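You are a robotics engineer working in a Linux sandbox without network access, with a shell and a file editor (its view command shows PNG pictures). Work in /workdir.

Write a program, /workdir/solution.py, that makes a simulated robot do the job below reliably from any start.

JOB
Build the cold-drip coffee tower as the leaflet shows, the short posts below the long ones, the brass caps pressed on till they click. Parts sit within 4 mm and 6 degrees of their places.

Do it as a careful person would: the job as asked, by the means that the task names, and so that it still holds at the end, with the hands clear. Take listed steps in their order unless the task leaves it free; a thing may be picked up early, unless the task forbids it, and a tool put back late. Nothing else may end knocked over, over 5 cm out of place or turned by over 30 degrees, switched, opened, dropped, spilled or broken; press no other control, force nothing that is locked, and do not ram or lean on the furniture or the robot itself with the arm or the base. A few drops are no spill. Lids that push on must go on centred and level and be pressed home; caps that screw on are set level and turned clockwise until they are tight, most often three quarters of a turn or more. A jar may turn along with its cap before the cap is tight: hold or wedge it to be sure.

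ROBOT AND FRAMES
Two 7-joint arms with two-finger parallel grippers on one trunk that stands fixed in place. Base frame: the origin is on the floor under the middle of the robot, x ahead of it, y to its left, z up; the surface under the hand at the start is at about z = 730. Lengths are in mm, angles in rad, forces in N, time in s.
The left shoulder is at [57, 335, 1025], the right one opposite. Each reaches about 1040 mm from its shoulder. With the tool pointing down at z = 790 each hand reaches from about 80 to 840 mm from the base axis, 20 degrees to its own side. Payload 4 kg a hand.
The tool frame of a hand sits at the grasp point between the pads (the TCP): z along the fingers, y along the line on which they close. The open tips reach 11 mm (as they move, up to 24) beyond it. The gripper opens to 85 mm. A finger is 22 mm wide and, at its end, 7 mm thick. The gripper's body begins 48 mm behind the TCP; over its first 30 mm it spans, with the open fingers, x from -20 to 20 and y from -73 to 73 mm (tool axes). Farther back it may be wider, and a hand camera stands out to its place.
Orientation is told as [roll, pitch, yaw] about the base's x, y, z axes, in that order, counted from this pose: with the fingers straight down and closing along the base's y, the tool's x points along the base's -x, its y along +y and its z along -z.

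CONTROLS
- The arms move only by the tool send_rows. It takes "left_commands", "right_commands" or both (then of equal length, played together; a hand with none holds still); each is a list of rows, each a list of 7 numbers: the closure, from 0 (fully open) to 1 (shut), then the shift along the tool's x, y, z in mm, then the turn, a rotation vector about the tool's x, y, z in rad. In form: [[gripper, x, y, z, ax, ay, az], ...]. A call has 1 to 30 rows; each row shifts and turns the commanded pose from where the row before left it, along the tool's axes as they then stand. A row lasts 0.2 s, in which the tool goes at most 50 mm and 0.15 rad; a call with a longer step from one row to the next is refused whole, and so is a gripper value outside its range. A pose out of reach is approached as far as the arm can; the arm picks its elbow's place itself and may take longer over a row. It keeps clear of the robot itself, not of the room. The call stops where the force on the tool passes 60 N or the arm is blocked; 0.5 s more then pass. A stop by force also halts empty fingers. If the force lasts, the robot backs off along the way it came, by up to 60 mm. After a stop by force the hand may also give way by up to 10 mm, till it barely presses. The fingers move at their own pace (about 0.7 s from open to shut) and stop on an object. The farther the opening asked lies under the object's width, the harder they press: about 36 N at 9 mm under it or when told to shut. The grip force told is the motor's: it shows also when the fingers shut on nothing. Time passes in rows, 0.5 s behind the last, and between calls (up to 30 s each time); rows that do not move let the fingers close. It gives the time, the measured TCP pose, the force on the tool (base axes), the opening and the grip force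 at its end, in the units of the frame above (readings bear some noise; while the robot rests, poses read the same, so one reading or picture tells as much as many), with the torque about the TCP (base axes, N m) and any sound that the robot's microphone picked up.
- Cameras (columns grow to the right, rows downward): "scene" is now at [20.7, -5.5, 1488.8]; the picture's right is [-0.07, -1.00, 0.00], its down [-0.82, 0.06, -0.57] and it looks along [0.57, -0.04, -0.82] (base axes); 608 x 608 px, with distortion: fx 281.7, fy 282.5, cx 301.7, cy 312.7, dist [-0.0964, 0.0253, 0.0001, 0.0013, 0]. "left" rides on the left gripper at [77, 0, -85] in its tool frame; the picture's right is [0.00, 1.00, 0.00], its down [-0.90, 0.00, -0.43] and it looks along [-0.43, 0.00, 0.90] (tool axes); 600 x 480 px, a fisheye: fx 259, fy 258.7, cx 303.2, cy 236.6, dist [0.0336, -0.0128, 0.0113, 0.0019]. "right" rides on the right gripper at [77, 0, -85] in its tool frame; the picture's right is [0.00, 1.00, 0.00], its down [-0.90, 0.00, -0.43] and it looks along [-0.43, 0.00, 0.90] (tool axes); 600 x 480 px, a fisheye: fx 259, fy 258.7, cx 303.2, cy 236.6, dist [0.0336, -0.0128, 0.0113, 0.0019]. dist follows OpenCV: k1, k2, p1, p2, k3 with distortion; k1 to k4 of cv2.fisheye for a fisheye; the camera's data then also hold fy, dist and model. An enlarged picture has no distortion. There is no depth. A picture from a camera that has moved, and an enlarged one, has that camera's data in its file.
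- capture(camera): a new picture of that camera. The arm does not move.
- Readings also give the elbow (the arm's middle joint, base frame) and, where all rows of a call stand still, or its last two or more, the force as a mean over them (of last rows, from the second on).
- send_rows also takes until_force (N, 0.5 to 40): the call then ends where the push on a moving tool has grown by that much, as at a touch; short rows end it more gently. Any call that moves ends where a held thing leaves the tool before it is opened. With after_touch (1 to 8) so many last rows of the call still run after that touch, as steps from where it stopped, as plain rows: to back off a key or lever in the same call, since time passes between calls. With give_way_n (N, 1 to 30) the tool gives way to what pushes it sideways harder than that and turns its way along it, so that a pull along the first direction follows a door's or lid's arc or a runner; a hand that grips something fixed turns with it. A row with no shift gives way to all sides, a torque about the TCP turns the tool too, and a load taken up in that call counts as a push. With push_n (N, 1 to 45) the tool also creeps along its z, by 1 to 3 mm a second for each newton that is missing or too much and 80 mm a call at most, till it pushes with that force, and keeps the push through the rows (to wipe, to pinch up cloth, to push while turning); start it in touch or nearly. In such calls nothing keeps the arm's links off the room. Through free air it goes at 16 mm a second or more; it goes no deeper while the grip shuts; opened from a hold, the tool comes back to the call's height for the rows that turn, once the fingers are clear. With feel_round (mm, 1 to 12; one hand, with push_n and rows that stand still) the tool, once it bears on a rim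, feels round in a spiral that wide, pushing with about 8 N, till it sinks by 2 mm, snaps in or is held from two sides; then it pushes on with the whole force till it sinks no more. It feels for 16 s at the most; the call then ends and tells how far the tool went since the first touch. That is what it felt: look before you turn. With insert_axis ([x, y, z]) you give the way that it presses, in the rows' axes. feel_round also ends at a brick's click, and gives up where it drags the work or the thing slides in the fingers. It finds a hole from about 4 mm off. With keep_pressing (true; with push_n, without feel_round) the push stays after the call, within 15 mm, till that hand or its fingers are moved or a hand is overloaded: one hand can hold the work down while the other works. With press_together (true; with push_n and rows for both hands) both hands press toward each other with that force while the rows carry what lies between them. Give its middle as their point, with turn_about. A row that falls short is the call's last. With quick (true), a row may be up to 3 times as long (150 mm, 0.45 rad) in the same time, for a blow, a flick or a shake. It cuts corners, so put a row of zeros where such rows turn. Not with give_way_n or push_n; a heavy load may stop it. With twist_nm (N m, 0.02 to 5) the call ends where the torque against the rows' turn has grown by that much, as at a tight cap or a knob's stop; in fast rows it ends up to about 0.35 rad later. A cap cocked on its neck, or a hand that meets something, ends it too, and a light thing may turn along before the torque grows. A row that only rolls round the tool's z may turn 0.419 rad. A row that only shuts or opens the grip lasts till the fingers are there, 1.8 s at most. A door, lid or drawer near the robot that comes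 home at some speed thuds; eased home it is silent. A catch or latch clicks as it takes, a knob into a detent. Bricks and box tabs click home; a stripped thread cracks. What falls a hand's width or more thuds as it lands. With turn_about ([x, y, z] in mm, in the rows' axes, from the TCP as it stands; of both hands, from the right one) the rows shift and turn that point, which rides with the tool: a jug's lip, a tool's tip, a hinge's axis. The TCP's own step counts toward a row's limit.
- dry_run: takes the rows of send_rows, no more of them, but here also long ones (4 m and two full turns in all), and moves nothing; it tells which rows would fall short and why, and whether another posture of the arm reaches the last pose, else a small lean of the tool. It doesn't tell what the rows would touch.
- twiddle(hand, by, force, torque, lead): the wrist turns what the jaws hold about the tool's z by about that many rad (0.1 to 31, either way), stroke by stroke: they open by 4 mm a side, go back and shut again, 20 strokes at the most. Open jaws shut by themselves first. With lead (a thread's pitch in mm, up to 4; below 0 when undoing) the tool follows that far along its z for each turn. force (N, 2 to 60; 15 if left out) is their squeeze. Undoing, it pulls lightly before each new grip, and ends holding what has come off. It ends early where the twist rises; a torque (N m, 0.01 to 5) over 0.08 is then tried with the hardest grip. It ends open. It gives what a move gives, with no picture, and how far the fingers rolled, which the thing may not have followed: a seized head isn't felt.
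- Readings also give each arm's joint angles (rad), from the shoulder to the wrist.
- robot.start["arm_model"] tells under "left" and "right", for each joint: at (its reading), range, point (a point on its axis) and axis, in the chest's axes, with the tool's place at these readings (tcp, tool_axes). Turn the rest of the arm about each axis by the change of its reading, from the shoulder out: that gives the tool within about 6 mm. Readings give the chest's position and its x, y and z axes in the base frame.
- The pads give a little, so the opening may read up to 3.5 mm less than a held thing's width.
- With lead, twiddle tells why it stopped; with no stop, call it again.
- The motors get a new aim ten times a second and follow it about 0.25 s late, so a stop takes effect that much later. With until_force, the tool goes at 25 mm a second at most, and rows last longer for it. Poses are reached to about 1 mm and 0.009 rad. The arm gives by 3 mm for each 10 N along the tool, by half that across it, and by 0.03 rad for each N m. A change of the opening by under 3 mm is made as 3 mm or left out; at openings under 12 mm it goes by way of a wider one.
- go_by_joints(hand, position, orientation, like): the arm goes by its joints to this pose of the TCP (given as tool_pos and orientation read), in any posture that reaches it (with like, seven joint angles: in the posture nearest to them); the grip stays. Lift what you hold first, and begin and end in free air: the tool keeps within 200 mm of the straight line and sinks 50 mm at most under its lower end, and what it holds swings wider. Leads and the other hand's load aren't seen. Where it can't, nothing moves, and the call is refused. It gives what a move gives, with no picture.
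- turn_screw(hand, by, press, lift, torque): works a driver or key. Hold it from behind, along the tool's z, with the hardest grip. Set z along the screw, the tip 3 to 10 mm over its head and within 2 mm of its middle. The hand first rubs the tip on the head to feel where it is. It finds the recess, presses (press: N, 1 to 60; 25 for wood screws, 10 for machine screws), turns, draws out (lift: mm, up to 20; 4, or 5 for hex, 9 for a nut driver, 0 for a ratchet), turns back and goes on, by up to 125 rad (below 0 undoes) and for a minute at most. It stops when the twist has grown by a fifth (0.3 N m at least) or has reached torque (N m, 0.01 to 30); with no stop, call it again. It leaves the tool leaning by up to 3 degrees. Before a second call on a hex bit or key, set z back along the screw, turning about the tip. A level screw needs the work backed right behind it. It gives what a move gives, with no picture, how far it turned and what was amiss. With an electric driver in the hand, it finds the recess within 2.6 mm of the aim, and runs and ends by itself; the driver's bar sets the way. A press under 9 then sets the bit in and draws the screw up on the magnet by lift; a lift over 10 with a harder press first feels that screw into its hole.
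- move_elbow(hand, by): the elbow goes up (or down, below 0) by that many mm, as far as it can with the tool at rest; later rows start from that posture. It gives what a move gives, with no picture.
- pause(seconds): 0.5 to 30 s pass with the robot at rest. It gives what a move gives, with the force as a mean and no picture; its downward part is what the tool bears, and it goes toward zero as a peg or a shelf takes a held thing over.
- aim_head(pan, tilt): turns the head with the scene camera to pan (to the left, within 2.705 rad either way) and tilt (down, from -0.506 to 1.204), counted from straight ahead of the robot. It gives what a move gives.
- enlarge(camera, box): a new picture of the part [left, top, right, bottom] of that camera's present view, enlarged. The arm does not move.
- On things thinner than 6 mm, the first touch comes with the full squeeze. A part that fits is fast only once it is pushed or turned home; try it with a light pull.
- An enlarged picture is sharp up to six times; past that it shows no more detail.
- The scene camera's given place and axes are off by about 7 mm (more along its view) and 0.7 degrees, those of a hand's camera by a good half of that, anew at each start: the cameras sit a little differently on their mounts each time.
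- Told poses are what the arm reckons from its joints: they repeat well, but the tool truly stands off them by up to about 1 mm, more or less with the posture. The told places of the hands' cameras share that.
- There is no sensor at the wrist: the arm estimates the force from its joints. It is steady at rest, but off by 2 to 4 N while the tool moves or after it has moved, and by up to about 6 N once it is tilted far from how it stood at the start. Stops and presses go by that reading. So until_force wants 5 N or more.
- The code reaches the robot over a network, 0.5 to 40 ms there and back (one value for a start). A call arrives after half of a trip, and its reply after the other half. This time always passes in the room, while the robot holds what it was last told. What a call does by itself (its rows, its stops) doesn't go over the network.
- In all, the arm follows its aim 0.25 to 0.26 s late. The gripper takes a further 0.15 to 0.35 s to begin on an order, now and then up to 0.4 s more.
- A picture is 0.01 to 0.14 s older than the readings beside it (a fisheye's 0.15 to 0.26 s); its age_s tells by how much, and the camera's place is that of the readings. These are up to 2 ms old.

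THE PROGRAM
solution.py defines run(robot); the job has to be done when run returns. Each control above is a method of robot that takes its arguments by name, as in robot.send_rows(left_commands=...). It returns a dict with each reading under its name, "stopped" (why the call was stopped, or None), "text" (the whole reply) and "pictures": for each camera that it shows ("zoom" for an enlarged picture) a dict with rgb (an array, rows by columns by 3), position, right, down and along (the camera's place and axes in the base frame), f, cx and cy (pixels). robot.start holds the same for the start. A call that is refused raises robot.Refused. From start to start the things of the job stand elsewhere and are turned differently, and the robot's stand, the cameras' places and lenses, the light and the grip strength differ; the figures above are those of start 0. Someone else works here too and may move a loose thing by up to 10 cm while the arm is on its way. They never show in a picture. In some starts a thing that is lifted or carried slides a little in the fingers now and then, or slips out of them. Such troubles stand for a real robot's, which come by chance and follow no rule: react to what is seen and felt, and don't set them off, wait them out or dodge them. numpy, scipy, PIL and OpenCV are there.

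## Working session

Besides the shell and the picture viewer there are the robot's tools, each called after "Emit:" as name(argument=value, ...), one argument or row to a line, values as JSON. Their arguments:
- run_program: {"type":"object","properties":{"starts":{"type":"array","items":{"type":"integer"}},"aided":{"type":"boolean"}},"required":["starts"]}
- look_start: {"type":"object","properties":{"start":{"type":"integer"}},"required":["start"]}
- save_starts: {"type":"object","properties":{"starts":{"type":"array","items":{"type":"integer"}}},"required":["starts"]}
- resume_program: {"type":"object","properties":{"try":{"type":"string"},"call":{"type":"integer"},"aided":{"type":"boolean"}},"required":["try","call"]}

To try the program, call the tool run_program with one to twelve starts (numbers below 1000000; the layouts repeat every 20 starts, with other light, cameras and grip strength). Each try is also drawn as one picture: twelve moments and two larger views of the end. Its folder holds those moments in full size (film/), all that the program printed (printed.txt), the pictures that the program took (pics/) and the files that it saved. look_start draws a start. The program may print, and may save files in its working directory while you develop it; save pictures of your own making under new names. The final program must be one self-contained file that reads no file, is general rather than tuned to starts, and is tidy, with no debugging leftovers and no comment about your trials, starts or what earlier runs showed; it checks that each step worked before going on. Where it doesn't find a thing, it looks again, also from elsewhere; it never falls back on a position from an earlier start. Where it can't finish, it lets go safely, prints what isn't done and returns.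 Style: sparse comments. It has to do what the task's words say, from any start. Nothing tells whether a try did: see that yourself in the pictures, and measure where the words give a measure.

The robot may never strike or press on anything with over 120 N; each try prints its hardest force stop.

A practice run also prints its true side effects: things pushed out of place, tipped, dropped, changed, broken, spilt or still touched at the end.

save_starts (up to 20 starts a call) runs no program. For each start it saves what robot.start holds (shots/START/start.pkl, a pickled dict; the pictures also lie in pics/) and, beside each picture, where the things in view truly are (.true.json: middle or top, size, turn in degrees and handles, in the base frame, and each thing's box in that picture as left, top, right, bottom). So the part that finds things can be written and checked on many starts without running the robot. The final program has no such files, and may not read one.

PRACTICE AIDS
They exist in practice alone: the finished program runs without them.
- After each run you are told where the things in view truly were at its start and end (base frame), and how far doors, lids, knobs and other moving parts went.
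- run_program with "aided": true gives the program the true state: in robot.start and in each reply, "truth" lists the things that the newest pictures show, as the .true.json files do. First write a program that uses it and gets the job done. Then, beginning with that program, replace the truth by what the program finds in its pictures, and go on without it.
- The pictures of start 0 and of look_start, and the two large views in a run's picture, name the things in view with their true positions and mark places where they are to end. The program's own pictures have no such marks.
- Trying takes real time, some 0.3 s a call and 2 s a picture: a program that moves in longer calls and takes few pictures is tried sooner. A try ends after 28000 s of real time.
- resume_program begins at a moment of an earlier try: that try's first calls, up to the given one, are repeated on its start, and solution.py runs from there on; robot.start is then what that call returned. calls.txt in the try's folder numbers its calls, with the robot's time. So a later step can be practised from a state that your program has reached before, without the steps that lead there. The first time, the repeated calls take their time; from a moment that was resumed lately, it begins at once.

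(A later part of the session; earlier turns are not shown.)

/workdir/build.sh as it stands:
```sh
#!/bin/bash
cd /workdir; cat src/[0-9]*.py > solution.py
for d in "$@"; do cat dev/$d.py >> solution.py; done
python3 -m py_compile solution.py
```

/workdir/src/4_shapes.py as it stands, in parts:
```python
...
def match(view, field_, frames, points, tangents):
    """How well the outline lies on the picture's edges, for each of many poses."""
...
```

```bash
cd /workdir; ./build.sh trace; awk '/^STATE 1 /,/^  SCENE/' runs/015_start25/log.txt | cut -c1-200 | head -50; echo; awk '/^  #115 /,/^  SCENE/' runs/015_start23/log.txt | cut -c1-200 | head -36
```

```text
STATE 1 call 174 real 593
PLAN short post [331. 117. 744.] left cost 2.4 w20 lean 20 head 50 1s
  #175 t277 r joints at [ 713.6 -295.2 1304.9] F [-2. -2.  2.] gap 62.0 g0  
  #176 t286 l joints at [ 635.1   12.2 1240.2] F [-1.  2. -1.] gap 85.2 g0  
  #177 t290 l joints at [311.9  93.3 911.3] F [ 0. -1.  1.] gap 85.2 g0  
  #178 t291 l rows1 [0. 0. 0.]  at [311.7  93.4 911.3] F [ 0. -1.  1.] gap 33.5 g0  
    locate 179 short post [331.6 119.6 744. ] moved [0.2 2.2 0. ] rot [0. 0. 0.] 0.93 ERR [ 0.6 -0.4  0. ] tilt 0/0
  #180 t293 l rows4 [ 1.7 -1.2 55.6]  at [323.5 109.7 858.8] F [1. 0. 1.] gap 33.5 g0  
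    settle 181 short post [331.6 119.4 744. ] moved [-0.1 -0.2  0. ] rot [0. 0. 0.] 0.91 ERR [ 0.6 -0.6  0. ] tilt 0/0
  #182 t295 l rows5 [-0.2  0.1 24.9] [8] at [329.7 117.2 835.3] F [1. 0. 1.] gap 33.5 g0  
  #183 t297 l rows1 [0. 0. 0.]  at [329.7 117.2 835.4] F [1. 1. 1.] gap 19.2 g28  
    settle 184 short post [331.6 119.8 744. ] moved [0.1 0.5 0. ] rot [ 0.3  0.3 -2.3] 0.87 ERR [-0.1 -0.5  0. ] tilt 0/0
  #185 t300 l rows8 [ 20.5   0.  -56.4]  at [329.7 117.  895.9] F [ 1.  0. -1.] gap 19.2 g28  
    SLID 186 short post [331.3 119.7 797.5] moved [-0.1  0.1 -6.3] rot [-0.  0.  0.] 0.31 0.77 0.79 0.79 ERR [-0.4 -0.6 -1.5] tilt 0/0
!! call 186 Trouble: the short post does not sit in the fingers as it should.
STATE 1_1 call 186 real 649
  #188 t304 l joints at [320.4 116.3 897.7] F [ 0.  1. -2.] gap 19.2 g28  
    hold 189 short post [323.2 118.7 800.1] moved [0. 0. 0.] rot [-0. -0. -0.] 0.74 0.74 0.81 0.81 ERR [ 0.  -0.5 -0.9] tilt 0/0
  #190 t305 l rows1 [5.  7.  1.9]  at [329.1 116.4 898. ] F [-0.  1. -0.] gap 19.2 g27  
  #191 t306 l joints at [329.1 116.4 883.4] F [2. 2. 1.] gap 19.2 g28  
    hold 192 short post [331.6 119.  785.9] moved [-0. -0. -0.] rot [-0.  0.  0.] 0.84 0.83 0.85 0.85 ERR [ 0.5 -0.  -1.1] tilt 1/0
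  #193 t308 l joints at [329.3 116.2 880.3] F [1. 2. 1.] gap 19.2 g28  
  #194 t311 l rows12 [-14.9  -0.4  41.4] [12] at [329.6 117.1 854.7] F [ 2.  1. -0.] gap 19.2 g28 STOP the force on the tool changed by as much as was asked; the commanded p 
  #195 t311 l rows1 [0. 0. 0.]  at [329.6 116.8 855. ] F [ 2.  1. -0.] gap 19.2 g28  
  #196 t313 l rows4 [ 10.6   0.3 -29. ]  at [329.5 116.8 886.6] F [ 1.  2. -1.] gap 19.2 g28  
  #197 t314 l joints at [330.5 117.9 879.8] F [0. 1. 1.] gap 19.2 g28  
  #198 t316 l rows12 [-14.9  -0.4  41.4] [12] at [331.2 117.5 855.1] F [1. 1. 1.] gap 19.2 g28 STOP the force on the tool changed by as much as was asked; the commanded p 
  #199 t317 l rows1 [0. 0. 0.]  at [330.9 118.1 854.9] F [0. 1. 0.] gap 19.2 g28  
  #200 t318 l rows4 [ 10.5   0.3 -29.2]  at [330.7 117.7 886.1] F [2. 0. 1.] gap 19.2 g28  
  #201 t319 l joints at [327.6 115.  879.5] F [ 2. -0.  1.] gap 19.2 g28  
  #202 t321 l rows12 [-14.9  -0.4  41.4] [12] at [328.3 114.7 854.9] F [-0.  0.  2.] gap 19.2 g28 STOP the force on the tool changed by as much as was asked; the commanded p 
  #203 t322 l rows1 [0. 0. 0.]  at [328.2 114.8 854.9] F [0. 0. 1.] gap 19.2 g28  
  #204 t323 l rows4 [ 10.5   0.3 -29.2]  at [327.7 115.  886.1] F [ 0.  0. -1.] gap 19.2 g28  
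  #205 t324 l joints at [328.1 117.7 880.1] F [ 0.  0. -1.] gap 19.2 g28  
  #206 t327 l rows12 [-14.9  -0.4  41.4] [12] at [328.2 117.9 841.1] F [1. 1. 1.] gap 19.2 g27 STOP the force on the tool changed by as much as was asked; the commanded p 
  #207 t328 l rows1 [0. 0. 0.]  at [328.2 117.8 841.1] F [1. 1. 1.] gap 19.2 g28  
  #208 t329 l rows1 [0. 0. 0.]  at [328.2 117.8 841.1] F [2. 1. 1.] gap 34.4 g0  
  SEATED short post left -0.8 off nominal [0. 0.]
  #209 t331 l rows7 [ -0.  -0. -60.]  at [315.  102.1 897.6] F [1. 1. 0.] gap 34.4 g0  
    fit 210 short post [330.5 119.5 744. ] moved [-1.1  0.1  0. ] rot [0. 0. 0.] 0.92 ERR [ 0.5 -0.5  0. ] tilt 0/0
  #211 t336 l joints at [ 480.9   63.4 1087.4] F [0. 2. 0.] gap 34.4 g0  
  #212 t344 l joints at [ 701.8  458.5 1305.2] F [-1.  0.  1.] gap 34.0 g0  
  SCENE 222

  #115 t196 r rows1 [0. 0. 0.]  at [457.6 -73.1 889.1] F [-2. -1.  0.] gap 62.1 g0  
    locate 116 glass carafe [447.8 -30.1 730. ] moved [ 2.3 -1.1  0. ] rot [0. 0. 0.] 0.70 ERR [-0.2 -1.1  0. ] tilt 0/0
  #117 t198 r rows4 [-1.4  2.  54.2]  at [452.7 -47.8 841.6] F [-0. -2.  0.] gap 62.1 g0  
    settle 118 glass carafe [448.1 -30.3 730. ] moved [ 0.3 -0.2  0. ] rot [0. 0. 0.] 0.75 ERR [ 0.1 -1.3  0. ] tilt 0/0
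  #119 t200 r rows5 [-0.3  0.2 24.8] [8] at [449.7 -36.  819.2] F [-1. -0.  0.] gap 62.1 g0  
  #120 t202 r rows1 [0. 0. 0.]  at [449.6 -36.2 819.5] F [-1. -1.  0.] gap 46.7 g37  
    settle 121 glass carafe [448.4 -30.5 730. ] moved [ 0.3 -0.1  0. ] rot [-0.2  0.   0. ] 0.67 ERR [ 0.4 -1.3  0. ] tilt 0/0
  #122 t206 r rows8 [ 30.   0. -52.]  at [449.6 -36.1 880. ] F [-1.  0. -2.] gap 46.7 g37  
    hold 123 glass carafe [448.5 -30.7 790.3] moved [ 0. -0. -0.] rot [-0. -0.  0.] 0.62 0.62 0.63 0.63 ERR [ 0.6 -1.5  0.3] tilt 0/0
!! call 123 Trouble: the glass carafe does not sit in the fingers as it should.
STATE 0_3 call 123 real 433
  #125 t210 r joints at [477.6 -89.4 875.3] F [-0. -0. -1.] gap 46.7 g36  
    hold 126 glass carafe [477.9 -82.6 785.6] moved [0. 0. 0.] rot [-0.  0. -0.] 0.66 0.66 0.67 0.67 ERR [-0.  -1.7 -0.4] tilt 0/0
  #127 t213 r rows4 [ 44.8 -29.8  26.1]  at [447.2 -37.  875.9] F [ 1. -1. -1.] gap 46.7 g36  
  #128 t214 r joints at [447.6 -37.  861.3] F [-0. -0. -1.] gap 46.7 g36  
    hold 129 glass carafe [447.8 -30.8 771.7] moved [-0.  0.  0.] rot [-0.  0.  0.] 0.63 0.64 0.64 0.64 ERR [-0.1 -1.7 -0.3] tilt 0/0
  #130 t215 r joints at [447.8 -36.6 857.4] F [ 0.  0. -1.] gap 46.7 g37  
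  #131 t218 r rows12 [-22.2  -0.1  38. ] [12] at [447.4 -35.9 821.9] F [-1. -1. -1.] gap 46.1 g35 STOP the force on the tool changed by as much as was asked; the commanded p 
  #132 t219 r rows1 [0. 0. 0.]  at [447.9 -37.1 821.8] F [-1. -1. -2.] gap 46.1 g35  
  #133 t220 r rows1 [0. 0. 0.]  at [447.9 -37.1 821.9] F [-1. -1. -0.] gap 61.2 g0  
  SEATED glass carafe left 2.6 off nominal [0. 0.]
  #134 t222 r rows7 [ -0.  -0. -60.]  at [448.3 -67.6 874.6] F [-0. -0. -1.] gap 61.2 g0  
    TRUE new place #135 glass carafe [448. -33. 773.] tilt 0 from nearest 4
    fit 135 glass carafe [447.9 -31.  730. ] moved [-0.2 -0.7  0. ] rot [ 0.  0. -0.] 0.32 ERR [-0.1  2.   0. ] tilt 0/0
  #136 t226 r joints at [ 713.6 -296.1 1306.2] F [ 1. -0.  0.] gap 61.2 g0  
  SCENE 146
```

Emit:
run_program(
  starts=[23,25,26,27],
  aided=true,
)

```text
start 23: the program ran to its end; ended at 1099 s after 664 calls; force stops 0; side effects: drip knob3 is still touched; picture: runs/016_start23/film.png
truly, at the start (base frame, mm): tower base middle [596.0, 20.0, 749.0], turned -86.0 degrees; glass carafe middle [439.0, -105.0, 773.0], turned 111.0 degrees; short post middle [424.0, 305.0, 808.0], turned -82.0 degrees; short post middle [433.0, 245.0, 808.0], turned -82.0 degrees; short post middle [442.0, 186.0, 808.0], turned -82.0 degrees; round shelf middle [668.0, 264.0, 736.0], turned -80.0 degrees; long post middle [484.0, 314.0, 828.0], turned -82.0 degrees; long post middle [492.0, 254.0, 828.0], turned -82.0 degrees; long post middle [501.0, 195.0, 828.0], turned -82.0 degrees; round shelf middle [620.0, -205.0, 736.0], turned -115.0 degrees; glass cylinder middle [451.0, -224.0, 775.0], turned -74.0 degrees; coffee filter middle [464.0, -303.0, 772.0], turned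 -4.0 degrees; drip valve middle [516.0, -391.0, 754.0], turned 86.0 degrees; water flask middle [683.0, -371.0, 811.0], turned -89.0 degrees; flask stopper middle [439.0, -404.0, 745.0], turned -57.0 degrees; brass cap middle [427.0, 59.0, 739.0], turned 174.0 degrees
truly, at the end (base frame, mm): tower base middle [596.0, 20.0, 749.0], turned -86.0 degrees; glass carafe middle [596.0, 20.0, 793.0], turned 113.0 degrees; short post middle [559.0, 73.0, 814.0], turned -158.0 degrees; short post middle [568.0, -38.0, 814.0], turned 137.0 degrees; short post middle [659.0, 25.0, 814.0], turned -146.0 degrees; round shelf middle [596.0, 19.0, 856.0], turned -85.0 degrees; long post middle [560.0, 73.0, 946.0], turned -83.0 degrees; long post middle [568.0, -38.0, 946.0], turned -143.0 degrees; long post middle [722.0, -187.0, 791.0], turned -153.0 degrees; round shelf middle [629.0, -212.0, 791.0], turned -78.0 degrees; glass cylinder middle [595.0, 19.0, 895.0], turned -99.0 degrees; coffee filter middle [596.0, 20.0, 909.0], turned 107.0 degrees; drip valve middle [516.0, -391.0, 754.0], turned 86.0 degrees; water flask middle [683.0, -371.0, 811.0], turned -89.0 degrees; flask stopper middle [439.0, -404.0, 745.0], turned -57.0 degrees; brass cap middle [475.0, 65.0, 739.0], turned -7.0 degrees
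Trouble: the coffee filter is not where it was.
Trouble: the brass cap is not where it was.
Trouble: the brass cap is not where it was.
Trouble: the brass cap is not where it was.
Trouble: the brass cap stuck on the way to its seat.
Trouble: the brass cap stuck on the way to its seat.
Trouble: the brass cap slipped out of the fingers.
Trouble: the brass cap does not sit in the fingers as it should.
Trouble: the brass cap does not sit in the fingers as it should.
Stopped: 8 attempts at a step failed. Not in place: brass cap, brass cap, brass cap, drip valve, water flask, flask stopper

start 25: the program ran to its end; ended at 1408 s after 916 calls; force stops 0; side effects: none; picture: runs/016_start25/film.png
truly, at the start (base frame, mm): tower base middle [534.0, 0.0, 749.0], turned -91.0 degrees; glass carafe middle [353.0, -15.0, 773.0], turned 173.0 degrees; short post middle [323.0, 240.0, 808.0], turned -86.0 degrees; short post middle [327.0, 180.0, 808.0], turned -86.0 degrees; short post middle [331.0, 120.0, 808.0], turned -86.0 degrees; round shelf middle [547.0, 225.0, 736.0], turned -85.0 degrees; long post middle [383.0, 244.0, 828.0], turned -86.0 degrees; long post middle [387.0, 184.0, 828.0], turned -86.0 degrees; long post middle [391.0, 124.0, 828.0], turned -86.0 degrees; round shelf middle [675.0, -198.0, 736.0], turned 6.0 degrees; glass cylinder middle [427.0, -209.0, 775.0], turned 141.0 degrees; coffee filter middle [333.0, -289.0, 772.0], turned 125.0 degrees; drip valve middle [453.0, -414.0, 760.0], turned -82.0 degrees; water flask middle [526.0, -405.0, 811.0], turned -82.0 degrees; flask stopper middle [341.0, -109.0, 745.0], turned -92.0 degrees; brass cap middle [372.0, 324.0, 739.0], turned 155.0 degrees
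truly, at the end (base frame, mm): tower base middle [534.0, -1.0, 749.0], turned -91.0 degrees; glass carafe middle [534.0, -1.0, 793.0], turned 157.0 degrees; short post middle [502.0, -56.0, 814.0], turned -107.0 degrees; short post middle [503.0, 55.0, 814.0], turned -166.0 degrees; short post middle [599.0, -2.0, 814.0], turned -134.0 degrees; round shelf middle [534.0, -1.0, 1008.0], turned -91.0 degrees; long post middle [502.0, -56.0, 946.0], turned -63.0 degrees; long post middle [503.0, 55.0, 946.0], turned -107.0 degrees; long post middle [599.0, -2.0, 946.0], turned -64.0 degrees; round shelf middle [535.0, 0.0, 856.0], turned 29.0 degrees; glass cylinder middle [535.0, 0.0, 895.0], turned 123.0 degrees; coffee filter middle [534.0, 0.0, 909.0], turned 94.0 degrees; drip valve middle [453.0, -414.0, 760.0], turned -82.0 degrees; water flask middle [526.0, -405.0, 811.0], turned -82.0 degrees; flask stopper middle [542.0, 256.0, 745.0], turned -171.0 degrees; brass cap middle [503.0, 55.0, 1029.0], turned 89.0 degrees
Trouble: the brass cap is not where it was.
Trouble: the brass cap is not where it was.
Trouble: the brass cap looks different from each side.
Trouble: the brass cap looks different from each side.
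Trouble: the brass cap looks different from each side.
Trouble: the brass cap looks different from each side.
Trouble: the brass cap cannot be taken so that it goes on its seat.
Trouble: the brass cap cannot be taken so that it goes on its seat.
Trouble: the brass cap cannot be taken so that it goes on its seat.
Trouble: the brass cap cannot be taken so that it goes on its seat.
Stopped: 8 attempts at a step failed. Not in place: brass cap, drip valve, water flask, flask stopper

start 26: the program ran to its end; ended at 1238 s after 761 calls; force stops 0; side effects: none; picture: runs/016_start26/film.png
truly, at the start (base frame, mm): tower base middle [606.0, -2.0, 749.0], turned 1.0 degrees; glass carafe middle [637.0, -188.0, 773.0], turned 165.0 degrees; short post middle [530.0, 266.0, 808.0], turned -87.0 degrees; short post middle [533.0, 206.0, 808.0], turned -87.0 degrees; short post middle [537.0, 146.0, 808.0], turned -87.0 degrees; round shelf middle [741.0, 251.0, 736.0], turned -81.0 degrees; long post middle [590.0, 269.0, 828.0], turned -87.0 degrees; long post middle [593.0, 209.0, 828.0], turned -87.0 degrees; long post middle [597.0, 150.0, 828.0], turned -87.0 degrees; round shelf middle [887.0, -154.0, 736.0], turned 148.0 degrees; glass cylinder middle [545.0, -150.0, 775.0], turned -91.0 degrees; coffee filter middle [651.0, -284.0, 772.0], turned 129.0 degrees; drip valve middle [617.0, -401.0, 754.0], turned 118.0 degrees; water flask middle [858.0, -338.0, 811.0], turned -90.0 degrees; flask stopper middle [517.0, -395.0, 745.0], turned 86.0 degrees; brass cap middle [541.0, 332.0, 739.0], turned 19.0 degrees
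truly, at the end (base frame, mm): tower base middle [606.0, -2.0, 749.0], turned 1.0 degrees; glass carafe middle [607.0, -1.0, 793.0], turned 168.0 degrees; short post middle [552.0, -35.0, 814.0], turned -175.0 degrees; short post middle [605.0, 62.0, 814.0], turned -42.0 degrees; short post middle [662.0, -32.0, 814.0], turned -153.0 degrees; round shelf middle [606.0, -2.0, 1008.0], turned -118.0 degrees; long post middle [552.0, -35.0, 946.0], turned -130.0 degrees; long post middle [605.0, 62.0, 946.0], turned -147.0 degrees; long post middle [663.0, -32.0, 946.0], turned -128.0 degrees; round shelf middle [607.0, -2.0, 856.0], turned -119.0 degrees; glass cylinder middle [607.0, -2.0, 895.0], turned -87.0 degrees; coffee filter middle [608.0, -1.0, 909.0], turned 148.0 degrees; drip valve middle [617.0, -401.0, 754.0], turned 118.0 degrees; water flask middle [858.0, -338.0, 811.0], turned -90.0 degrees; flask stopper middle [517.0, -395.0, 745.0], turned 86.0 degrees; brass cap middle [605.0, 62.0, 1028.0], turned 79.0 degrees
Trouble: the brass cap is not where it was.
Trouble: the brass cap is not where it was.
Trouble: the brass cap is not where it was.
Trouble: the brass cap stuck on the way to its seat.
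Trouble: the brass cap stuck on the way to its seat.
Trouble: the brass cap stuck on the way to its seat.
Trouble: the brass cap is not where it was.
Trouble: the cap did not click.
Stopped: 8 attempts at a step failed. Not in place: brass cap, brass cap, drip valve, water flask, flask stopper

start 27: the program ran to its end; ended at 1142 s after 771 calls; force stops 0; side effects: none; picture: runs/016_start27/film.png
truly, at the start (base frame, mm): tower base middle [590.0, 5.0, 749.0], turned -90.0 degrees; glass carafe middle [432.0, -24.0, 773.0], turned 113.0 degrees; short post middle [454.0, 295.0, 808.0], turned -91.0 degrees; short post middle [454.0, 235.0, 808.0], turned -91.0 degrees; short post middle [453.0, 175.0, 808.0], turned -91.0 degrees; round shelf middle [679.0, 274.0, 736.0], turned 2.0 degrees; long post middle [514.0, 294.0, 828.0], turned -91.0 degrees; long post middle [514.0, 234.0, 828.0], turned -91.0 degrees; long post middle [513.0, 174.0, 828.0], turned -91.0 degrees; round shelf middle [711.0, -228.0, 736.0], turned 21.0 degrees; glass cylinder middle [440.0, -243.0, 775.0], turned -162.0 degrees; coffee filter middle [453.0, -123.0, 772.0], turned 61.0 degrees; drip valve middle [598.0, -403.0, 760.0], turned -88.0 degrees; water flask middle [672.0, -400.0, 811.0], turned -88.0 degrees; flask stopper middle [524.0, -238.0, 745.0], turned -60.0 degrees; brass cap middle [641.0, 149.0, 739.0], turned 89.0 degrees
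truly, at the end (base frame, mm): tower base middle [589.0, 5.0, 749.0], turned -90.0 degrees; glass carafe middle [590.0, 4.0, 793.0], turned 95.0 degrees; short post middle [557.0, -51.0, 814.0], turned -137.0 degrees; short post middle [558.0, 60.0, 814.0], turned -149.0 degrees; short post middle [653.0, 4.0, 814.0], turned -133.0 degrees; round shelf middle [589.0, 4.0, 1008.0], turned -90.0 degrees; long post middle [558.0, -51.0, 946.0], turned -106.0 degrees; long post middle [558.0, 60.0, 946.0], turned -134.0 degrees; long post middle [653.0, 4.0, 946.0], turned -76.0 degrees; round shelf middle [590.0, 4.0, 856.0], turned 30.0 degrees; glass cylinder middle [590.0, 4.0, 895.0], turned 158.0 degrees; coffee filter middle [590.0, 3.0, 909.0], turned 44.0 degrees; drip valve middle [598.0, -403.0, 760.0], turned -88.0 degrees; water flask middle [672.0, -400.0, 811.0], turned -88.0 degrees; flask stopper middle [524.0, -238.0, 745.0], turned -60.0 degrees; brass cap middle [653.0, 4.0, 1028.0], turned 106.0 degrees
Trouble: the brass cap is not where it was.
Trouble: the brass cap is not where it was.
Trouble: the brass cap is not where it was.
Trouble: the brass cap stuck on the way to its seat.
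Trouble: the brass cap stuck on the way to its seat.
Trouble: the brass cap stuck on the way to its seat.
Trouble: go_by_joints was refused: it found no way there; nothing moved.
Trouble: go_by_joints was refused: it found no way there; nothing moved.
Stopped: 8 attempts at a step failed. Not in place: brass cap, brass cap, brass cap, drip valve, water flask, flask stopper
```

```bash
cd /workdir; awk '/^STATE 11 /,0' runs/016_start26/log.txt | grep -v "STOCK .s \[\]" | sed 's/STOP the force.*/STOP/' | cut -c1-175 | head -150
```

```text
STATE 11 call 300 real 1116
PLAN brass cap [728. 419. 739.] left cost 8.3 w19 lean 70 head 17 0s
  #301 t522 l joints at [ 733.3  259.6 1117.1] F [-0. -2. -1.] gap 84.8 g0  
  #302 t525 l joints at [680.3 403.9 833. ] F [ 1. -2.  0.] gap 84.8 g0  
  #303 t527 l rows1 [0. 0. 0.]  at [680.1 403.5 833.2] F [0. 0. 0.] gap 31.3 g0  
    locate 304 brass cap [708.5 416.5 739.4] moved [-19.6  -2.6   0. ] rot [ -0.   -0.  170.9] 0.86 ERR [180.6  86.5   0.4] tilt 90/90
PLAN brass cap [709. 416. 739.] left cost 24.2 w19 lean 90 head 160 1s
  #305 t536 l joints at [719.2 419.  838.6] F [ 0.  0. -1.] gap 31.3 g0  
  #306 t537 l rows1 [0. 0. 0.]  at [719.2 418.9 838.6] F [ 0.  0. -1.] gap 31.3 g0  
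    locate 307 brass cap [708.2 415.8 739.4] moved [-0.3 -0.7  0. ] rot [-0.  -0.  -0.1] 0.93 ERR [180.3  85.9   0.4] tilt 90/90
  #308 t540 l rows4 [-0.4  0.6 55. ]  at [719.3 417.5 784.7] F [1. 0. 1.] gap 31.3 g0  
    settle 309 brass cap [707.9 415.7 739.4] moved [-0.2 -0.1  0. ] rot [ 0.   0.  -0.6] 0.89 ERR [180.   85.6   0.4] tilt 90/90
  #310 t542 l rows5 [-0.3  0.2 25. ] [8] at [719.  417.9 758.8] F [1. 0. 1.] gap 31.3 g0  
  #311 t544 l rows1 [0. 0. 0.]  at [719.1 417.9 759.1] F [1. 0. 1.] gap 18.9 g44  
    settle 312 brass cap [707.6 415.4 739.4] moved [-0.3 -0.4 -0. ] rot [ 0.  -0.1  1.4] 0.89 ERR [179.7  85.6   0.4] tilt 90/90
  #313 t547 l rows8 [  0.   0. -60.]  at [719.  416.6 819.7] F [ 0.  0. -2.] gap 18.9 g44  
    hold 314 brass cap [707.5 414.5 799.5] moved [ 0. -0.  0.] rot [-0.  0.  0.] 0.96 0.96 0.95 0.95 ERR [179.6  84.8  60.5] tilt 90/90
  #315 t555 l joints at [ 647.5  -54.5 1326.7] F [ 3. -0. -2.] gap 18.9 g44  
  #316 t558 l joints at [ 544.1 -247.9  814.1] F [ 1. -0.  1.] gap 18.9 g44  
    hold 317 brass cap [ 555.3 -252.6  795.2] moved [ 0. -0.  0.] rot [ 0. -0.  0.] 0.98 0.97 0.98 0.97 ERR [   1.1 -584.6   56.3] tilt 90/90
  #318 t559 l rows1 [ 4.1 -7.3  1.9]  at [ 540.2 -254.9  814.7] F [-1.  1. -0.] gap 18.9 g44  
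  #319 t560 l joints at [ 540.2 -255.3  800.7] F [-0. -0.  0.] gap 18.9 g44  
    hold 320 brass cap [ 551.  -260.3  781.7] moved [-0.  0.  0.] rot [ 0. -0.  0.] 0.97 0.96 0.98 0.97 ERR [  -3.3 -592.4   42.7] tilt 90/90
  #321 t562 l joints at [ 540.  -255.4  796.2] F [-1.  1.  1.] gap 18.9 g44  
  #322 t565 l rows12 [ 0.2 11.3 42.5] [12] at [ 540.5 -255.4  758.2] F [-0.  2.  7.] gap 18.9 g44  
  #323 t566 l rows1 [-0.8 -1.8 -5.6]  at [ 540.3 -255.2  758.3] F [1. 0. 1.] gap 18.9 g44  
  #324 t567 l rows1 [0. 0. 0.]  at [ 541.  -255.5  759.3] F [ 0. -0. -1.] gap 30.9 g0  
  SEATED brass cap left 1.0 off nominal [0. 0.]
  #325 t568 l rows6 [  0.   0. -60.]  at [ 541.1 -240.2  816.9] F [ 0.  0. -1.] gap 30.9 g0  
    fit 326 brass cap [ 551.2 -259.3  741.1] moved [0.  0.7 1.7] rot [ 0. -0.  0.] 0.80 ERR [  -3.  -591.3    2.1] tilt 90/90
PLAN brass cap [ 551. -259.  741.] right cost 12.5 w19 lean 80 head 0 0s
  #327 t572 l joints at [ 639.2 -153.7 1144.6] F [ 1. -1.  0.] gap 30.9 g0  
  #328 t575 l joints at [ 701.1  459.5 1306. ] F [ 1. -2.  1.] gap 30.9 g0  
  #329 t587 r joints at [ 517.8 -258.7  838.9] F [1. 2. 1.] gap 26.5 g0  
  #330 t588 r rows1 [0. 0. 0.]  at [ 517.9 -258.7  839. ] F [1. 2. 1.] gap 31.3 g0  
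    locate 331 brass cap [ 550.  -259.3  741.1] moved [-1.2  0.   0. ] rot [ 0.   0.  -1.5] 0.95 ERR [  -4.2 -590.9    2.1] tilt 90/90
  #332 t591 r rows4 [ 1.2  0.7 54.8]  at [ 526.2 -258.6  784.9] F [-1. -1.  1.] gap 31.3 g0  
    settle 333 brass cap [ 549.3 -259.2  741.1] moved [-0.8  0.1  0. ] rot [-0.   0.   0.1] 0.77 ERR [  -5.  -590.9    2.1] tilt 90/90
  #334 t594 r rows5 [ 0.8  0.  24.9] [8] at [ 529.3 -258.8  759.4] F [-1. -1.  3.] gap 31.3 g0  
  #335 t595 r rows1 [0. 0. 0.]  at [ 529.5 -259.   759.9] F [-1. -0.  3.] gap 18.5 g44  
    settle 336 brass cap [ 548.4 -259.3  741. ] moved [-0.8 -0.1 -0. ] rot [ 0.   0.1 -2.9] 0.65 ERR [  -5.8 -590.3    2.1] tilt 90/90
  #337 t598 r rows8 [-10.4   0.  -59.1]  at [ 529.7 -258.5  820. ] F [-1.  2. -0.] gap 18.5 g44  
    SLID 338 brass cap [ 551.9 -259.5  798.6] moved [ 3.5 -0.2 -2.4] rot [-0.  -0.1 -0. ] 0.69 0.68 0.95 0.96 ERR [  -2.3 -590.5   59.6] tilt 90/90
  #339 t605 r joints at [ 715.4 -251.5 1073.3] F [ 2. -0. -1.] gap 18.5 g44  
  #340 t610 r joints at [ 652.5  -39.8 1074.8] F [-1. -6.  4.] gap 18.5 g44  
    hold 341 brass cap [ 666.7  -24.9 1051.3] moved [ 0. -0. -0.] rot [-0.  0. -0.] 0.78 0.81 0.84 0.89 ERR [ 125.7 -356.9  325.5] tilt 90/0
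    settle 341 long post [661.3 -31.7 862. ] moved [-0.9  0.6  0. ] rot [0. 0. 0.] 0.78 ERR [-1.7  0.3  0. ] tilt 0/0
  #342 t612 r rows1 [-1.7  1.1 -9.1]  at [ 646.8  -47.2 1076.1] F [-1. -5.  4.] gap 18.5 g44  
  #343 t613 r joints at [ 646.7  -47.4 1061.3] F [-2. -5.  4.] gap 18.5 g44  
    hold 344 brass cap [ 660.7  -32.1 1037.6] moved [ 0. -0. -0.] rot [-0.  0.  0.] 0.77 0.78 0.83 0.90 ERR [ 119.8 -364.2  311.9] tilt 90/0
  #345 t615 r joints at [ 647.8  -46.6 1056.9] F [-2. -5.  3.] gap 18.5 g44  
  #346 t616 r rows7 [-25.6  -1.3   4.5] [12] at [ 647.3  -46.5 1037.9] F [-1. -4. 12.] gap 18.5 g44  
  #347 t617 r rows1 [ 6.3  0.3 -0.7]  at [ 647.4  -46.3 1038.2] F [-1. -4.  6.] gap 18.5 g44  
  #348 t618 r rows1 [0. 0. 0.]  at [ 647.5  -46.3 1037. ] F [-1. -4.  3.] gap 31.3 g0  
  SEATED brass cap left -0.2 off nominal [-1.2 -0. ]
  #349 t620 r rows3 [30.1  1.5 -4.9]  at [ 647.3  -46.5 1068.4] F [-2. -4.  3.] gap 31.3 g0  
  #350 t621 r rows4 [-6.9 -1.1 13.2]  at [ 655.2  -36.8 1059.6] F [-2. -4.  2.] gap 0.0 g32  
  #351 t624 r rows15 [-35.5  -1.8   5.7] [30] at [ 658.   -34.8 1053.7] F [-2. -4.  5.] gap 0.0 g34 STOP
  #352 t625 r rows1 [0. 0. 0.]  at [ 658.   -34.8 1053.7] F [-2. -4.  6.] gap 0.0 g34  
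  #353 t626 r rows1 [ 9.3  0.3 -4.9]  at [ 655.3  -37.7 1062.2] F [ 0. -4.  3.] gap 0.0 g32  
  #354 t628 r rows7 [  0.  -0. -60.]  at [ 613.3  -80.1 1072.2] F [ 0. -3.  2.] gap 0.0 g33  
    fit 355 brass cap [ 661.   -32.1 1014. ] moved [-0.2 -0.3  0. ] rot [0. 0. 0.] 0.89 ERR [ 120.  -364.1  288.2] tilt 90/0
STATE 12 call 355 real 1358
PLAN brass cap [553. 334. 739.] left cost 13.4 w19 lean 70 head 17 0s
  #356 t632 r joints at [ 769.1 -258.1 1178.1] F [ 2. -2.  0.] gap 0.0 g32  
  #357 t635 r joints at [ 713.9 -295.6 1305.8] F [-1. -2.  0.] gap 0.0 g33  
  #358 t639 l joints at [504.9 318.3 833. ] F [ 1. -2.  0.] gap 30.9 g0  
  #359 t640 l rows1 [0. 0. 0.]  at [504.9 318.8 833.3] F [ 1. -1.  0.] gap 30.9 g0  
    locate 360 brass cap [553.8 336.4 739.4] moved [0.7 2.3 0. ] rot [-0.  0.  1.] 0.93 ERR [0.3 0.1 0.4] tilt 90/90
  #361 t643 l rows4 [-1.3  1.3 55.5]  at [524.3 326.3 781. ] F [ 0. -0.  1.] gap 30.9 g0  
    settle 362 brass cap [553.9 336.5 739.4] moved [0.2 0.1 0. ] rot [ 0.  -0.  -0.1] 0.94 ERR [0.4 0.2 0.4] tilt 90/90
  #363 t645 l rows5 [-0.2  0.  25.1] [8] at [532.2 328.5 757.1] F [ 0. -0.  0.] gap 30.9 g0  
  #364 t646 l rows1 [0. 0. 0.]  at [532.2 328.4 757.4] F [ 0. -0.  0.] gap 18.9 g44  
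    settle 365 brass cap [554.2 336.  739.3] moved [ 0.3 -0.5 -0.1] rot [-0.1  0.3  0.1] 0.95 ERR [ 0.7  0.7 -0.6] tilt 90/90
  #366 t650 l rows8 [-20.5  -0.  -56.4]  at [532.5 328.7 818. ] F [-1. -2. -2.] gap 18.9 g44  
    hold 367 brass cap [554.5 336.3 799.8] moved [0. 0. 0.] rot [ 0. -0. -0.] 0.98 0.98 0.98 0.99 ERR [ 0.9 -0.1 -0.1] tilt 90/90
  #368 t657 l joints at [ 600.4  112.9 1212.1] F [ 1.  0. -0.] gap 18.9 g44  
  #369 t659 l joints at [ 608.8   70.7 1076.2] F [ 2.  2. -1.] gap 18.9 g44  
    hold 370 brass cap [ 604.5   54.7 1052.3] moved [ 0. -0.  0.] rot [0. 0. 0.] 0.90 0.90 0.91 0.91 ERR [ 0.5 -0.3 -1.5] tilt 1/0
    settle 370 long post [605.3  62.7 862. ] moved [1.2 0.4 0. ] rot [0. 0. 0.] 0.59 ERR [0.3 0.7 0. ] tilt 0/0
  #371 t661 l rows1 [-3.   1.2 -8. ]  at [ 609.6   80.  1076.8] F [ 0.  1. -2.] gap 18.9 g44  
  #372 t662 l joints at [ 609.8   79.5 1061.8] F [ 2.  2. -0.] gap 18.9 g44  
    hold 373 brass cap [ 605.5   62.6 1037.4] moved [-0. -0.  0.] rot [-0. -0.  0.] 0.89 0.89 0.91 0.91 ERR [ 0.4 -0.5 -1.4] tilt 1/0
  #374 t664 l joints at [ 610.    80.5 1058.4] F [2. 2. 0.] gap 18.9 g43  
  #375 t666 l rows7 [-24.4  -0.1   9. ] [12] at [ 609.1   79.4 1038.8] F [2. 2. 8.] gap 18.9 g44  
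  #376 t667 l rows1 [ 6.3  0.4 -1.5]  at [ 609.    79.3 1039. ] F [1. 1. 0.] gap 18.9 g44  
  #377 t668 l rows1 [0. 0. 0.]  at [ 609.    79.3 1038.9] F [ 1.  1. -0.] gap 30.9 g0  
  SEATED brass cap left 0.7 off nominal [ 0.8 -0. ]
  #378 t669 l rows3 [ 28.7  -0.1 -10.3]  at [ 609.    79.3 1069.6] F [ 1.  1. -2.] gap 30.9 g0  
  #379 t670 l rows4 [-4.2 -0.1 13.3]  at [ 606.1   68.8 1061.1] F [2. 3. 0.] gap 0.0 g35  
  #380 t673 l rows15 [-33.9   0.1  12.2] [30] at [ 606.2   65.1 1055.9] F [ 1.  3. -0.] gap 0.0 g33 STOP
  #381 t674 l rows1 [0. 0. 0.]  at [ 606.4   65.3 1055.9] F [ 1.  2. -0.] gap 0.0 g34  
  #382 t675 l rows1 [ 7.4  0.1 -6.2]  at [ 607.2   69.  1063.8] F [ 0.  2. -1.] gap 0.0 g36  
  #383 t677 l rows7 [  0.  -0. -60.]  at [ 620.   124.  1085.2] F [-0.  1. -1.] gap 0.0 g35  
    TRUE new place #384 brass cap [ 605.   62. 1028.] tilt 0 from nearest 401
    fit 384 brass cap [ 605.3   62.7 1014. ] moved [0. 0. 0.] rot [0. 0. 0.] 0.00 ERR [ 0.3  0.7 -0.8] tilt 0/0
!! call 384 Trouble: the brass cap is not where it was.
STATE 12_1 call 384 real 1491
  #386 t682 l joints at [ 697.8  264.4 1095.6] F [-0. -1.  1.] gap 0.0 g36  
  #387 t684 l joints at [ 702.2  459.5 1306.2] F [ 2. -2. -0.] gap 0.0 g36  
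  SCENE 395
PLAN brass cap [ 604.   63. 1014.] left cost 14.8 w19 lean 70 head -73 0s
  #396 t689 l joints at [ 631.6  286.8 1075.1] F [2. 1. 2.] gap 0.0 g36  
  #397 t692 l joints at [ 577.7  152.  1064.6] F [ 2.  2. -0.] gap 0.0 g35  
  #398 t693 l rows1 [0. 0. 0.]  at [ 577.8  152.3 1064.5] F [ 2.  2. -0.] gap 30.9 g0  
    locate 399 brass cap [ 604.5   63.5 1014. ] moved [-0.   0.8  0. ] rot [0. 0. 0.] 0.88 ERR [-0.5  1.5 -0.8] tilt 0/0
  #400 t695 l rows3 [ 28.7   0.  -10.4]  at [ 577.8  152.2 1095.8] F [ 3.  1. -2.] gap 30.9 g0  
  #401 t701 l rows24 [-2.4 -0.2 93.1]  at [ 602.6   68.6 1060.9] F [1. 3. 0.] gap 0.0 g35  
  #402 t701 l rows1 [ 3.8  0.  -1.4]  at [ 602.5   68.8 1064.6] F [ 2.  1. -1.] gap 0.0 g35  
  #403 t703 l rows7 [  0.   0. -60.]  at [ 586.3  123.2 1085.4] F [ 3. -0. -0.] gap 0.0 g35  
    fit 404 brass cap [ 604.5   63.5 1014. ] moved [0. 0. 0.] rot [0. 0. 0.] 0.00 ERR [-0.5  1.5 -0.8] tilt 0/0
!! call 404 Trouble: the brass cap is not where it was.
STATE 12_2 call 404 real 1549
  #406 t709 l joints at [ 641.5  269.8 1092.7] F [ 1. -0. -0.] gap 0.0 g35  
  #407 t711 l joints at [ 701.9  459.5 1305.4] F [ 1. -2. -1.] gap 0.0 g35  
  SCENE 415
PLAN brass cap [ 604.   63. 1014.] left cost 14.8 w19 lean 70 head -58 0s
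  #416 t717 l joints at [ 613.6  256.7 1084.4] F [0. 1. 0.] gap 0.0 g35  
  #417 t720 l joints at [ 555.4  142.  1064.3] F [2. 2. 0.] gap 0.0 g35  
  #418 t722 l rows1 [0. 0. 0.]  at [ 555.6  141.9 1064.9] F [2. 3. 1.] gap 30.9 g0  
    locate 419 brass cap [ 604.1   63.1 1014. ] moved [-0.4  0.4  0. ] rot [0. 0. 0.] 0.88 ERR [-0.9  1.1 -0.8] tilt 0/0
  #420 t724 l rows3 [ 28.7   0.  -10.4]  at [ 555.3  142.  1095.1] F [ 2.  0. -1.] gap 30.9 g0  
  #421 t729 l rows24 [-2.3  0.1 93.4]  at [ 600.9   67.9 1061. ] F [1. 2. 1.] gap 0.0 g35  
  #422 t730 l rows1 [ 3.8  0.  -1.4]  at [ 601.4   68.1 1065. ] F [3. 1. 0.] gap 0.0 g36  
  #423 t732 l rows7 [  0.   0. -60.]  at [ 571.3  116.5 1085.1] F [ 2.  1. -1.] gap 0.0 g35  
    fit 424 brass cap [ 604.1   63.1 1014. ] moved [0. 0. 0.] rot [0. 0. 0.] 0.00 ERR [-0.9  1.1 -0.8] tilt 0/0
!! call 424 Trouble: the brass cap is not where it was.
STATE 12_3 call 424 real 1609
  #426 t738 l joints at [ 627.7  239.5 1105.7] F [0. 1. 0.] gap 0.0 g35  
  #427 t741 l joints at [ 701.8  458.5 1306.3] F [-2. -2. -1.] gap 0.0 g35  
  SCENE 435
PLAN brass cap [529. 433. 739.] left cost 8.2 w19 lean 70 head 35 0s
  #436 t748 l joints at [488.1 403.2 833.2] F [ 1. -1.  0.] gap 0.0 g35  
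  #437 t749 l rows1 [0. 0. 0.]  at [488.1 403.2 833.2] F [ 1. -0.  0.] gap 30.9 g0  
    locate 438 brass cap [512.  420.5 739.4] moved [-16.7 -12.3   0. ] rot [   0.     0.  -175.6] 0.88 ERR [ -82.9  367.1 -288.6] tilt 0/90
PLAN brass cap [512. 421. 739.] left cost 7.9 w19 lean 70 head -139 0s
  #439 t756 l joints at [550.8 453.5 832.7] F [-1.  1. -1.] gap 30.9 g0  
  #440 t757 l rows1 [0. 0. 0.]  at [550.8 453.5 832.9] F [-1.  1. -1.] gap 30.9 g0  
    locate 441 brass cap [512.7 420.3 739.4] moved [ 0.7 -0.2  0. ] rot [-0.   0.   0.4] 0.92 ERR [ -82.3  366.9 -288.6] tilt 0/90
  #442 t760 l rows4 [ 0.4  0.3 54.9]  at [537.  440.8 781.3] F [-0. -0.  1.] gap 30.9 g0  
    settle 443 brass cap [512.5 420.3 739.4] moved [-0.2  0.   0. ] rot [-0.  -0.  -0.1] 0.89 ERR [ -82.5  367.  -288.6] tilt 0/90
  #444 t762 l rows5 [-0.2 -0.1 25.1] [8] at [530.6 435.  757.9] F [0. 2. 1.] gap 30.9 g0  
  #445 t764 l rows1 [0. 0. 0.]  at [530.5 435.1 757.7] F [0. 2. 1.] gap 18.9 g43  
    settle 446 brass cap [512.6 419.7 739.3] moved [ 0.2 -0.7 -0.1] rot [ 0.4 -0.4 -0.1] 0.85 ERR [ -82.3  366.3 -288.6] tilt 0/89
  #447 t767 l rows8 [-20.5  -0.  -56.4]  at [530.2 435.2 818.4] F [-0. -0. -3.] gap 18.9 g44  
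    hold 448 brass cap [512.5 419.6 799.2] moved [ 0.  0. -0.] rot [0. 0. 0.] 0.96 0.96 0.95 0.94 ERR [ -82.5  366.3 -228.7] tilt 0/89
  #449 t775 l joints at [ 625.8  220.9 1163.5] F [-0. -0.  0.] gap 18.9 g44  
  #450 t777 l joints at [ 609.    71.4 1075.7] F [ 1.  2. -2.] gap 18.9 g44  
    hold 451 brass cap [ 604.5   54.8 1051.7] moved [ 0. -0. -0.] rot [-0. -0. -0.] 0.84 0.84 0.88 0.89 ERR [-0.5 -7.3 37. ] tilt 0/0
  #452 t779 l rows1 [-2.9  2.  -7.8]  at [ 609.5   80.6 1076.2] F [ 0. -0. -1.] gap 18.9 g44  
```

```bash
cd /workdir; cat > lg.sh <<'E'
#!/bin/bash
# lg.sh RUN FROM TO : compact log between two call numbers
awk -v a=$2 -v b=$3 '{ if (match($0,/#[0-9]+/)) n=substr($0,RSTART+1,RLENGTH-1)+0; if (n>=a && n<=b) print }' runs/$1/log.txt | grep -v "STOCK .s \[\]" | sed 's/STOP the force on the tool changed.*/TOUCH/; s/  */ /g; s/\[ /[/g; s/\. / /g; s/\.\]/]/g; s/-0 /0 /g; s/-0\]/0]/g; s/ t[0-9]* / /' | cut -c1-${4:-170}
E
cat > ev.sh <<'E'
#!/bin/bash
# ev.sh RUN... : events
for r in "$@"; do echo "== $r"; grep -E "^!!|^END|SLID|TRUE new|STOCK|Error|STOP [^t]|STOP the [^f]" runs/$r/log.txt | grep -v "STOCK .*s \[\]" | grep -v "STOCK .s \['drip valve[^,]*\]$" | sed 's/  */ /g; s/\[ /[/g; s/\. / /g; s/\.\]/]/g; s/{.*//' | cut -c1-150; done
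E
chmod +x lg.sh ev.sh; ./ev.sh 016_start23 016_start25 016_start27
```

```text
== 016_start23
 TRUE new place #78 glass carafe [596 20 793] tilt 0 from nearest 202
 TRUE new place #103 short post [659 25 814] tilt 0 from nearest 270
 TRUE new place #126 short post [568 -37 814] tilt 0 from nearest 110
 TRUE new place #150 short post [559 73 814] tilt 0 from nearest 110
 TRUE new place #173 round shelf [596 19 856] tilt 0 from nearest 255
 TRUE new place #196 glass cylinder [596 20 895] tilt 0 from nearest 308
 TRUE new place #202 coffee filter [504 -341 772] tilt 0 from nearest 55
!! call 204 Trouble: the coffee filter is not where it was.
 STOCK 1s ['coffee filter [503 -340 772]']
 TRUE new place #238 coffee filter [597 20 909] tilt 0 from nearest 375
 TRUE new place #261 long post [660 25 946] tilt 0 from nearest 261
 TRUE new place #284 long post [568 -38 946] tilt 0 from nearest 112
 TRUE new place #307 long post [560 73 946] tilt 0 from nearest 111
 TRUE new place #331 round shelf [595 20 1008] tilt 0 from nearest 152
!! call 363 Trouble: the brass cap is not where it was.
!! call 384 Trouble: the brass cap is not where it was.
!! call 405 Trouble: the brass cap is not where it was.
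!! call 480 Trouble: the brass cap stuck on the way to its seat.
 SLID 484 brass cap [508.2 397.7 794.7] moved [-1.8 4.3 0.1] rot [-0.1 -0 0 ] 0.13 0.71 0.98 0.88 ERR [75.9 350.9 55.7] tilt 90/90
!! call 569 Trouble: the brass cap stuck on the way to its seat.
 #614 t1013 r joints at [495.6 -127.8 1094.9] F [1 -1 1] gap 0.0 g30 STOP the held thing left the tool; the commanded pose is now the measured o ['hea
!! call 614 Trouble: the brass cap slipped out of the fingers.
 TRUE new place #618 brass cap [475 65 739] tilt 90 from nearest 48
 STOCK 1s ['brass cap [473 65 739] lying']
 TRUE new place #642 long post [660 25 1006] tilt 0 from nearest 60
 TRUE new place #642 round shelf [596 20 1065] tilt 2 from nearest 57
 TRUE new place #646 long post [720 -181 792] tilt 50 from nearest 259
 TRUE new place #646 round shelf [627 -207 791] tilt 41 from nearest 55
 SLID 646 brass cap [551.1 -232.5 805.3] moved [-4.6 -0.3 10.1] rot [0 0.2 0 ] 0.09 0.10 0.30 0.28 ERR [62.8 -297.5 66.3] tilt 90/90
!! call 646 Trouble: the brass cap does not sit in the fingers as it should.
 TRUE new place #651 long post [722 -187 791] tilt 50 from nearest 6
 TRUE new place #651 round shelf [629 -212 791] tilt 41 from nearest 5
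!! call 662 Trouble: the brass cap does not sit in the fingers as it should.
!! call 662 Stopped: 8 attempts at a step failed Not in place: brass cap, brass cap, brass cap, drip valve, water flask, flask stopper
END real 2633 clock 1098.9 
== 016_start25
 TRUE new place #79 glass carafe [534 0 793] tilt 0 from nearest 183
 TRUE new place #104 short post [598 -2 814] tilt 0 from nearest 294
 TRUE new place #128 short post [503 55 814] tilt 0 from nearest 111
 TRUE new place #153 short post [502 -56 814] tilt 0 from nearest 110
 TRUE new place #178 round shelf [535 0 856] tilt 0 from nearest 255
 TRUE new place #200 glass cylinder [535 0 895] tilt 0 from nearest 264
 TRUE new place #221 coffee filter [534 -1 909] tilt 0 from nearest 377
 TRUE new place #245 long post [599 -2 946] tilt 0 from nearest 270
 TRUE new place #268 long post [503 55 946] tilt 0 from nearest 112
 TRUE new place #292 long post [502 -56 946] tilt 0 from nearest 111
 TRUE new place #315 round shelf [535 -1 1008] tilt 0 from nearest 152
 TRUE new place #375 brass cap [503 55 1029] tilt 0 from nearest 417
!! call 375 Trouble: the brass cap is not where it was.
!! call 397 Trouble: the brass cap is not where it was.
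!! call 431 Trouble: the brass cap looks different from each side.
!! call 457 Trouble: the brass cap looks different from each side.
!! call 483 Trouble: the brass cap looks different from each side.
!! call 509 Trouble: the brass cap looks different from each side.
 TRUE new place #557 flask stopper [542 257 745] tilt 0 from nearest 418
 TRUE new place #580 flask stopper [543 254 745] tilt 0 from nearest 3
!! call 622 Trouble: the brass cap cannot be taken so that it goes on its seat.
!! call 718 Trouble: the brass cap cannot be taken so that it goes on its seat.
!! call 816 Trouble: the brass cap cannot be taken so that it goes on its seat.
!! call 914 Trouble: the brass cap cannot be taken so that it goes on its seat.
!! call 914 Stopped: 8 attempts at a step failed Not in place: brass cap, drip valve, water flask, flask stopper
END real 3070 clock 1407.8 
== 016_start27
 TRUE new place #76 glass carafe [591 5 793] tilt 0 from nearest 163
 SLID 92 short post [645.2 -9.2 786.5] moved [-0 0.2 -3.1] rot [0 0 -0] 0.37 0.74 0.76 0.76 ERR [-0.7 -0.2 -0.5] tilt 1/0
 TRUE new place #103 short post [654 5 814] tilt 0 from nearest 263
 TRUE new place #126 short post [557 60 814] tilt 0 from nearest 112
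 TRUE new place #151 short post [557 -50 814] tilt 0 from nearest 110
 TRUE new place #174 round shelf [590 5 856] tilt 0 from nearest 289
 SLID 188 glass cylinder [623.2 -54 881 ] moved [-0.5 1.6 -2.9] rot [2.1 0.7 0 ] 0.59 0.59 0.93 0.93 ERR [0.7 0.3 -0 ] tilt 2/2
 TRUE new place #199 glass cylinder [590 6 895] tilt 0 from nearest 314
 TRUE new place #222 coffee filter [590 5 909] tilt 0 from nearest 232
 TRUE new place #246 long post [653 5 946] tilt 0 from nearest 249
 TRUE new place #273 long post [558 61 946] tilt 0 from nearest 110
 TRUE new place #297 long post [557 -51 946] tilt 0 from nearest 111
 TRUE new place #320 round shelf [590 5 1008] tilt 0 from nearest 152
 TRUE new place #342 brass cap [637 260 739] tilt 90 from nearest 111
 TRUE new place #369 brass cap [653 5 1028] tilt 0 from nearest 323
!! call 369 Trouble: the brass cap is not where it was.
!! call 390 Trouble: the brass cap is not where it was.
!! call 410 Trouble: the brass cap is not where it was.
!! call 484 Trouble: the brass cap stuck on the way to its seat.
 SLID 489 brass cap [464.9 70.1 791.7] moved [1.6 -1.2 -3 ] rot [-0 -0 0] 0.14 0.80 0.88 0.86 ERR [-198 74.8 -236.3] tilt 0/90
!! call 580 Trouble: the brass cap stuck on the way to its seat.
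 SLID 585 brass cap [469 68.4 799.3] moved [-3.7 2.9 4.3] rot [-8.7 -10.6 0 ] 0.38 0.48 0.80 0.92 ERR [-193.8 72.7 -231.8] tilt 0/104
!! call 674 Trouble: the brass cap stuck on the way to its seat.
 SLID 679 brass cap [464.2 80.5 789.6] moved [-0.8 0.9 -5.2] rot [8.9 10.6 0 ] 0.17 0.41 0.40 0.60 ERR [-198.7 84.7 -235.2] tilt 0/76
!! call 719 Trouble: go_by_joints was refused: it found no way there; nothing moved.
!! call 756 Trouble: go_by_joints was refused: it found no way there; nothing moved.
!! call 756 Stopped: 8 attempts at a step failed Not in place: brass cap, brass cap, brass cap, drip valve, water flask, flask stopper
END real 2997 clock 1142.0 
```

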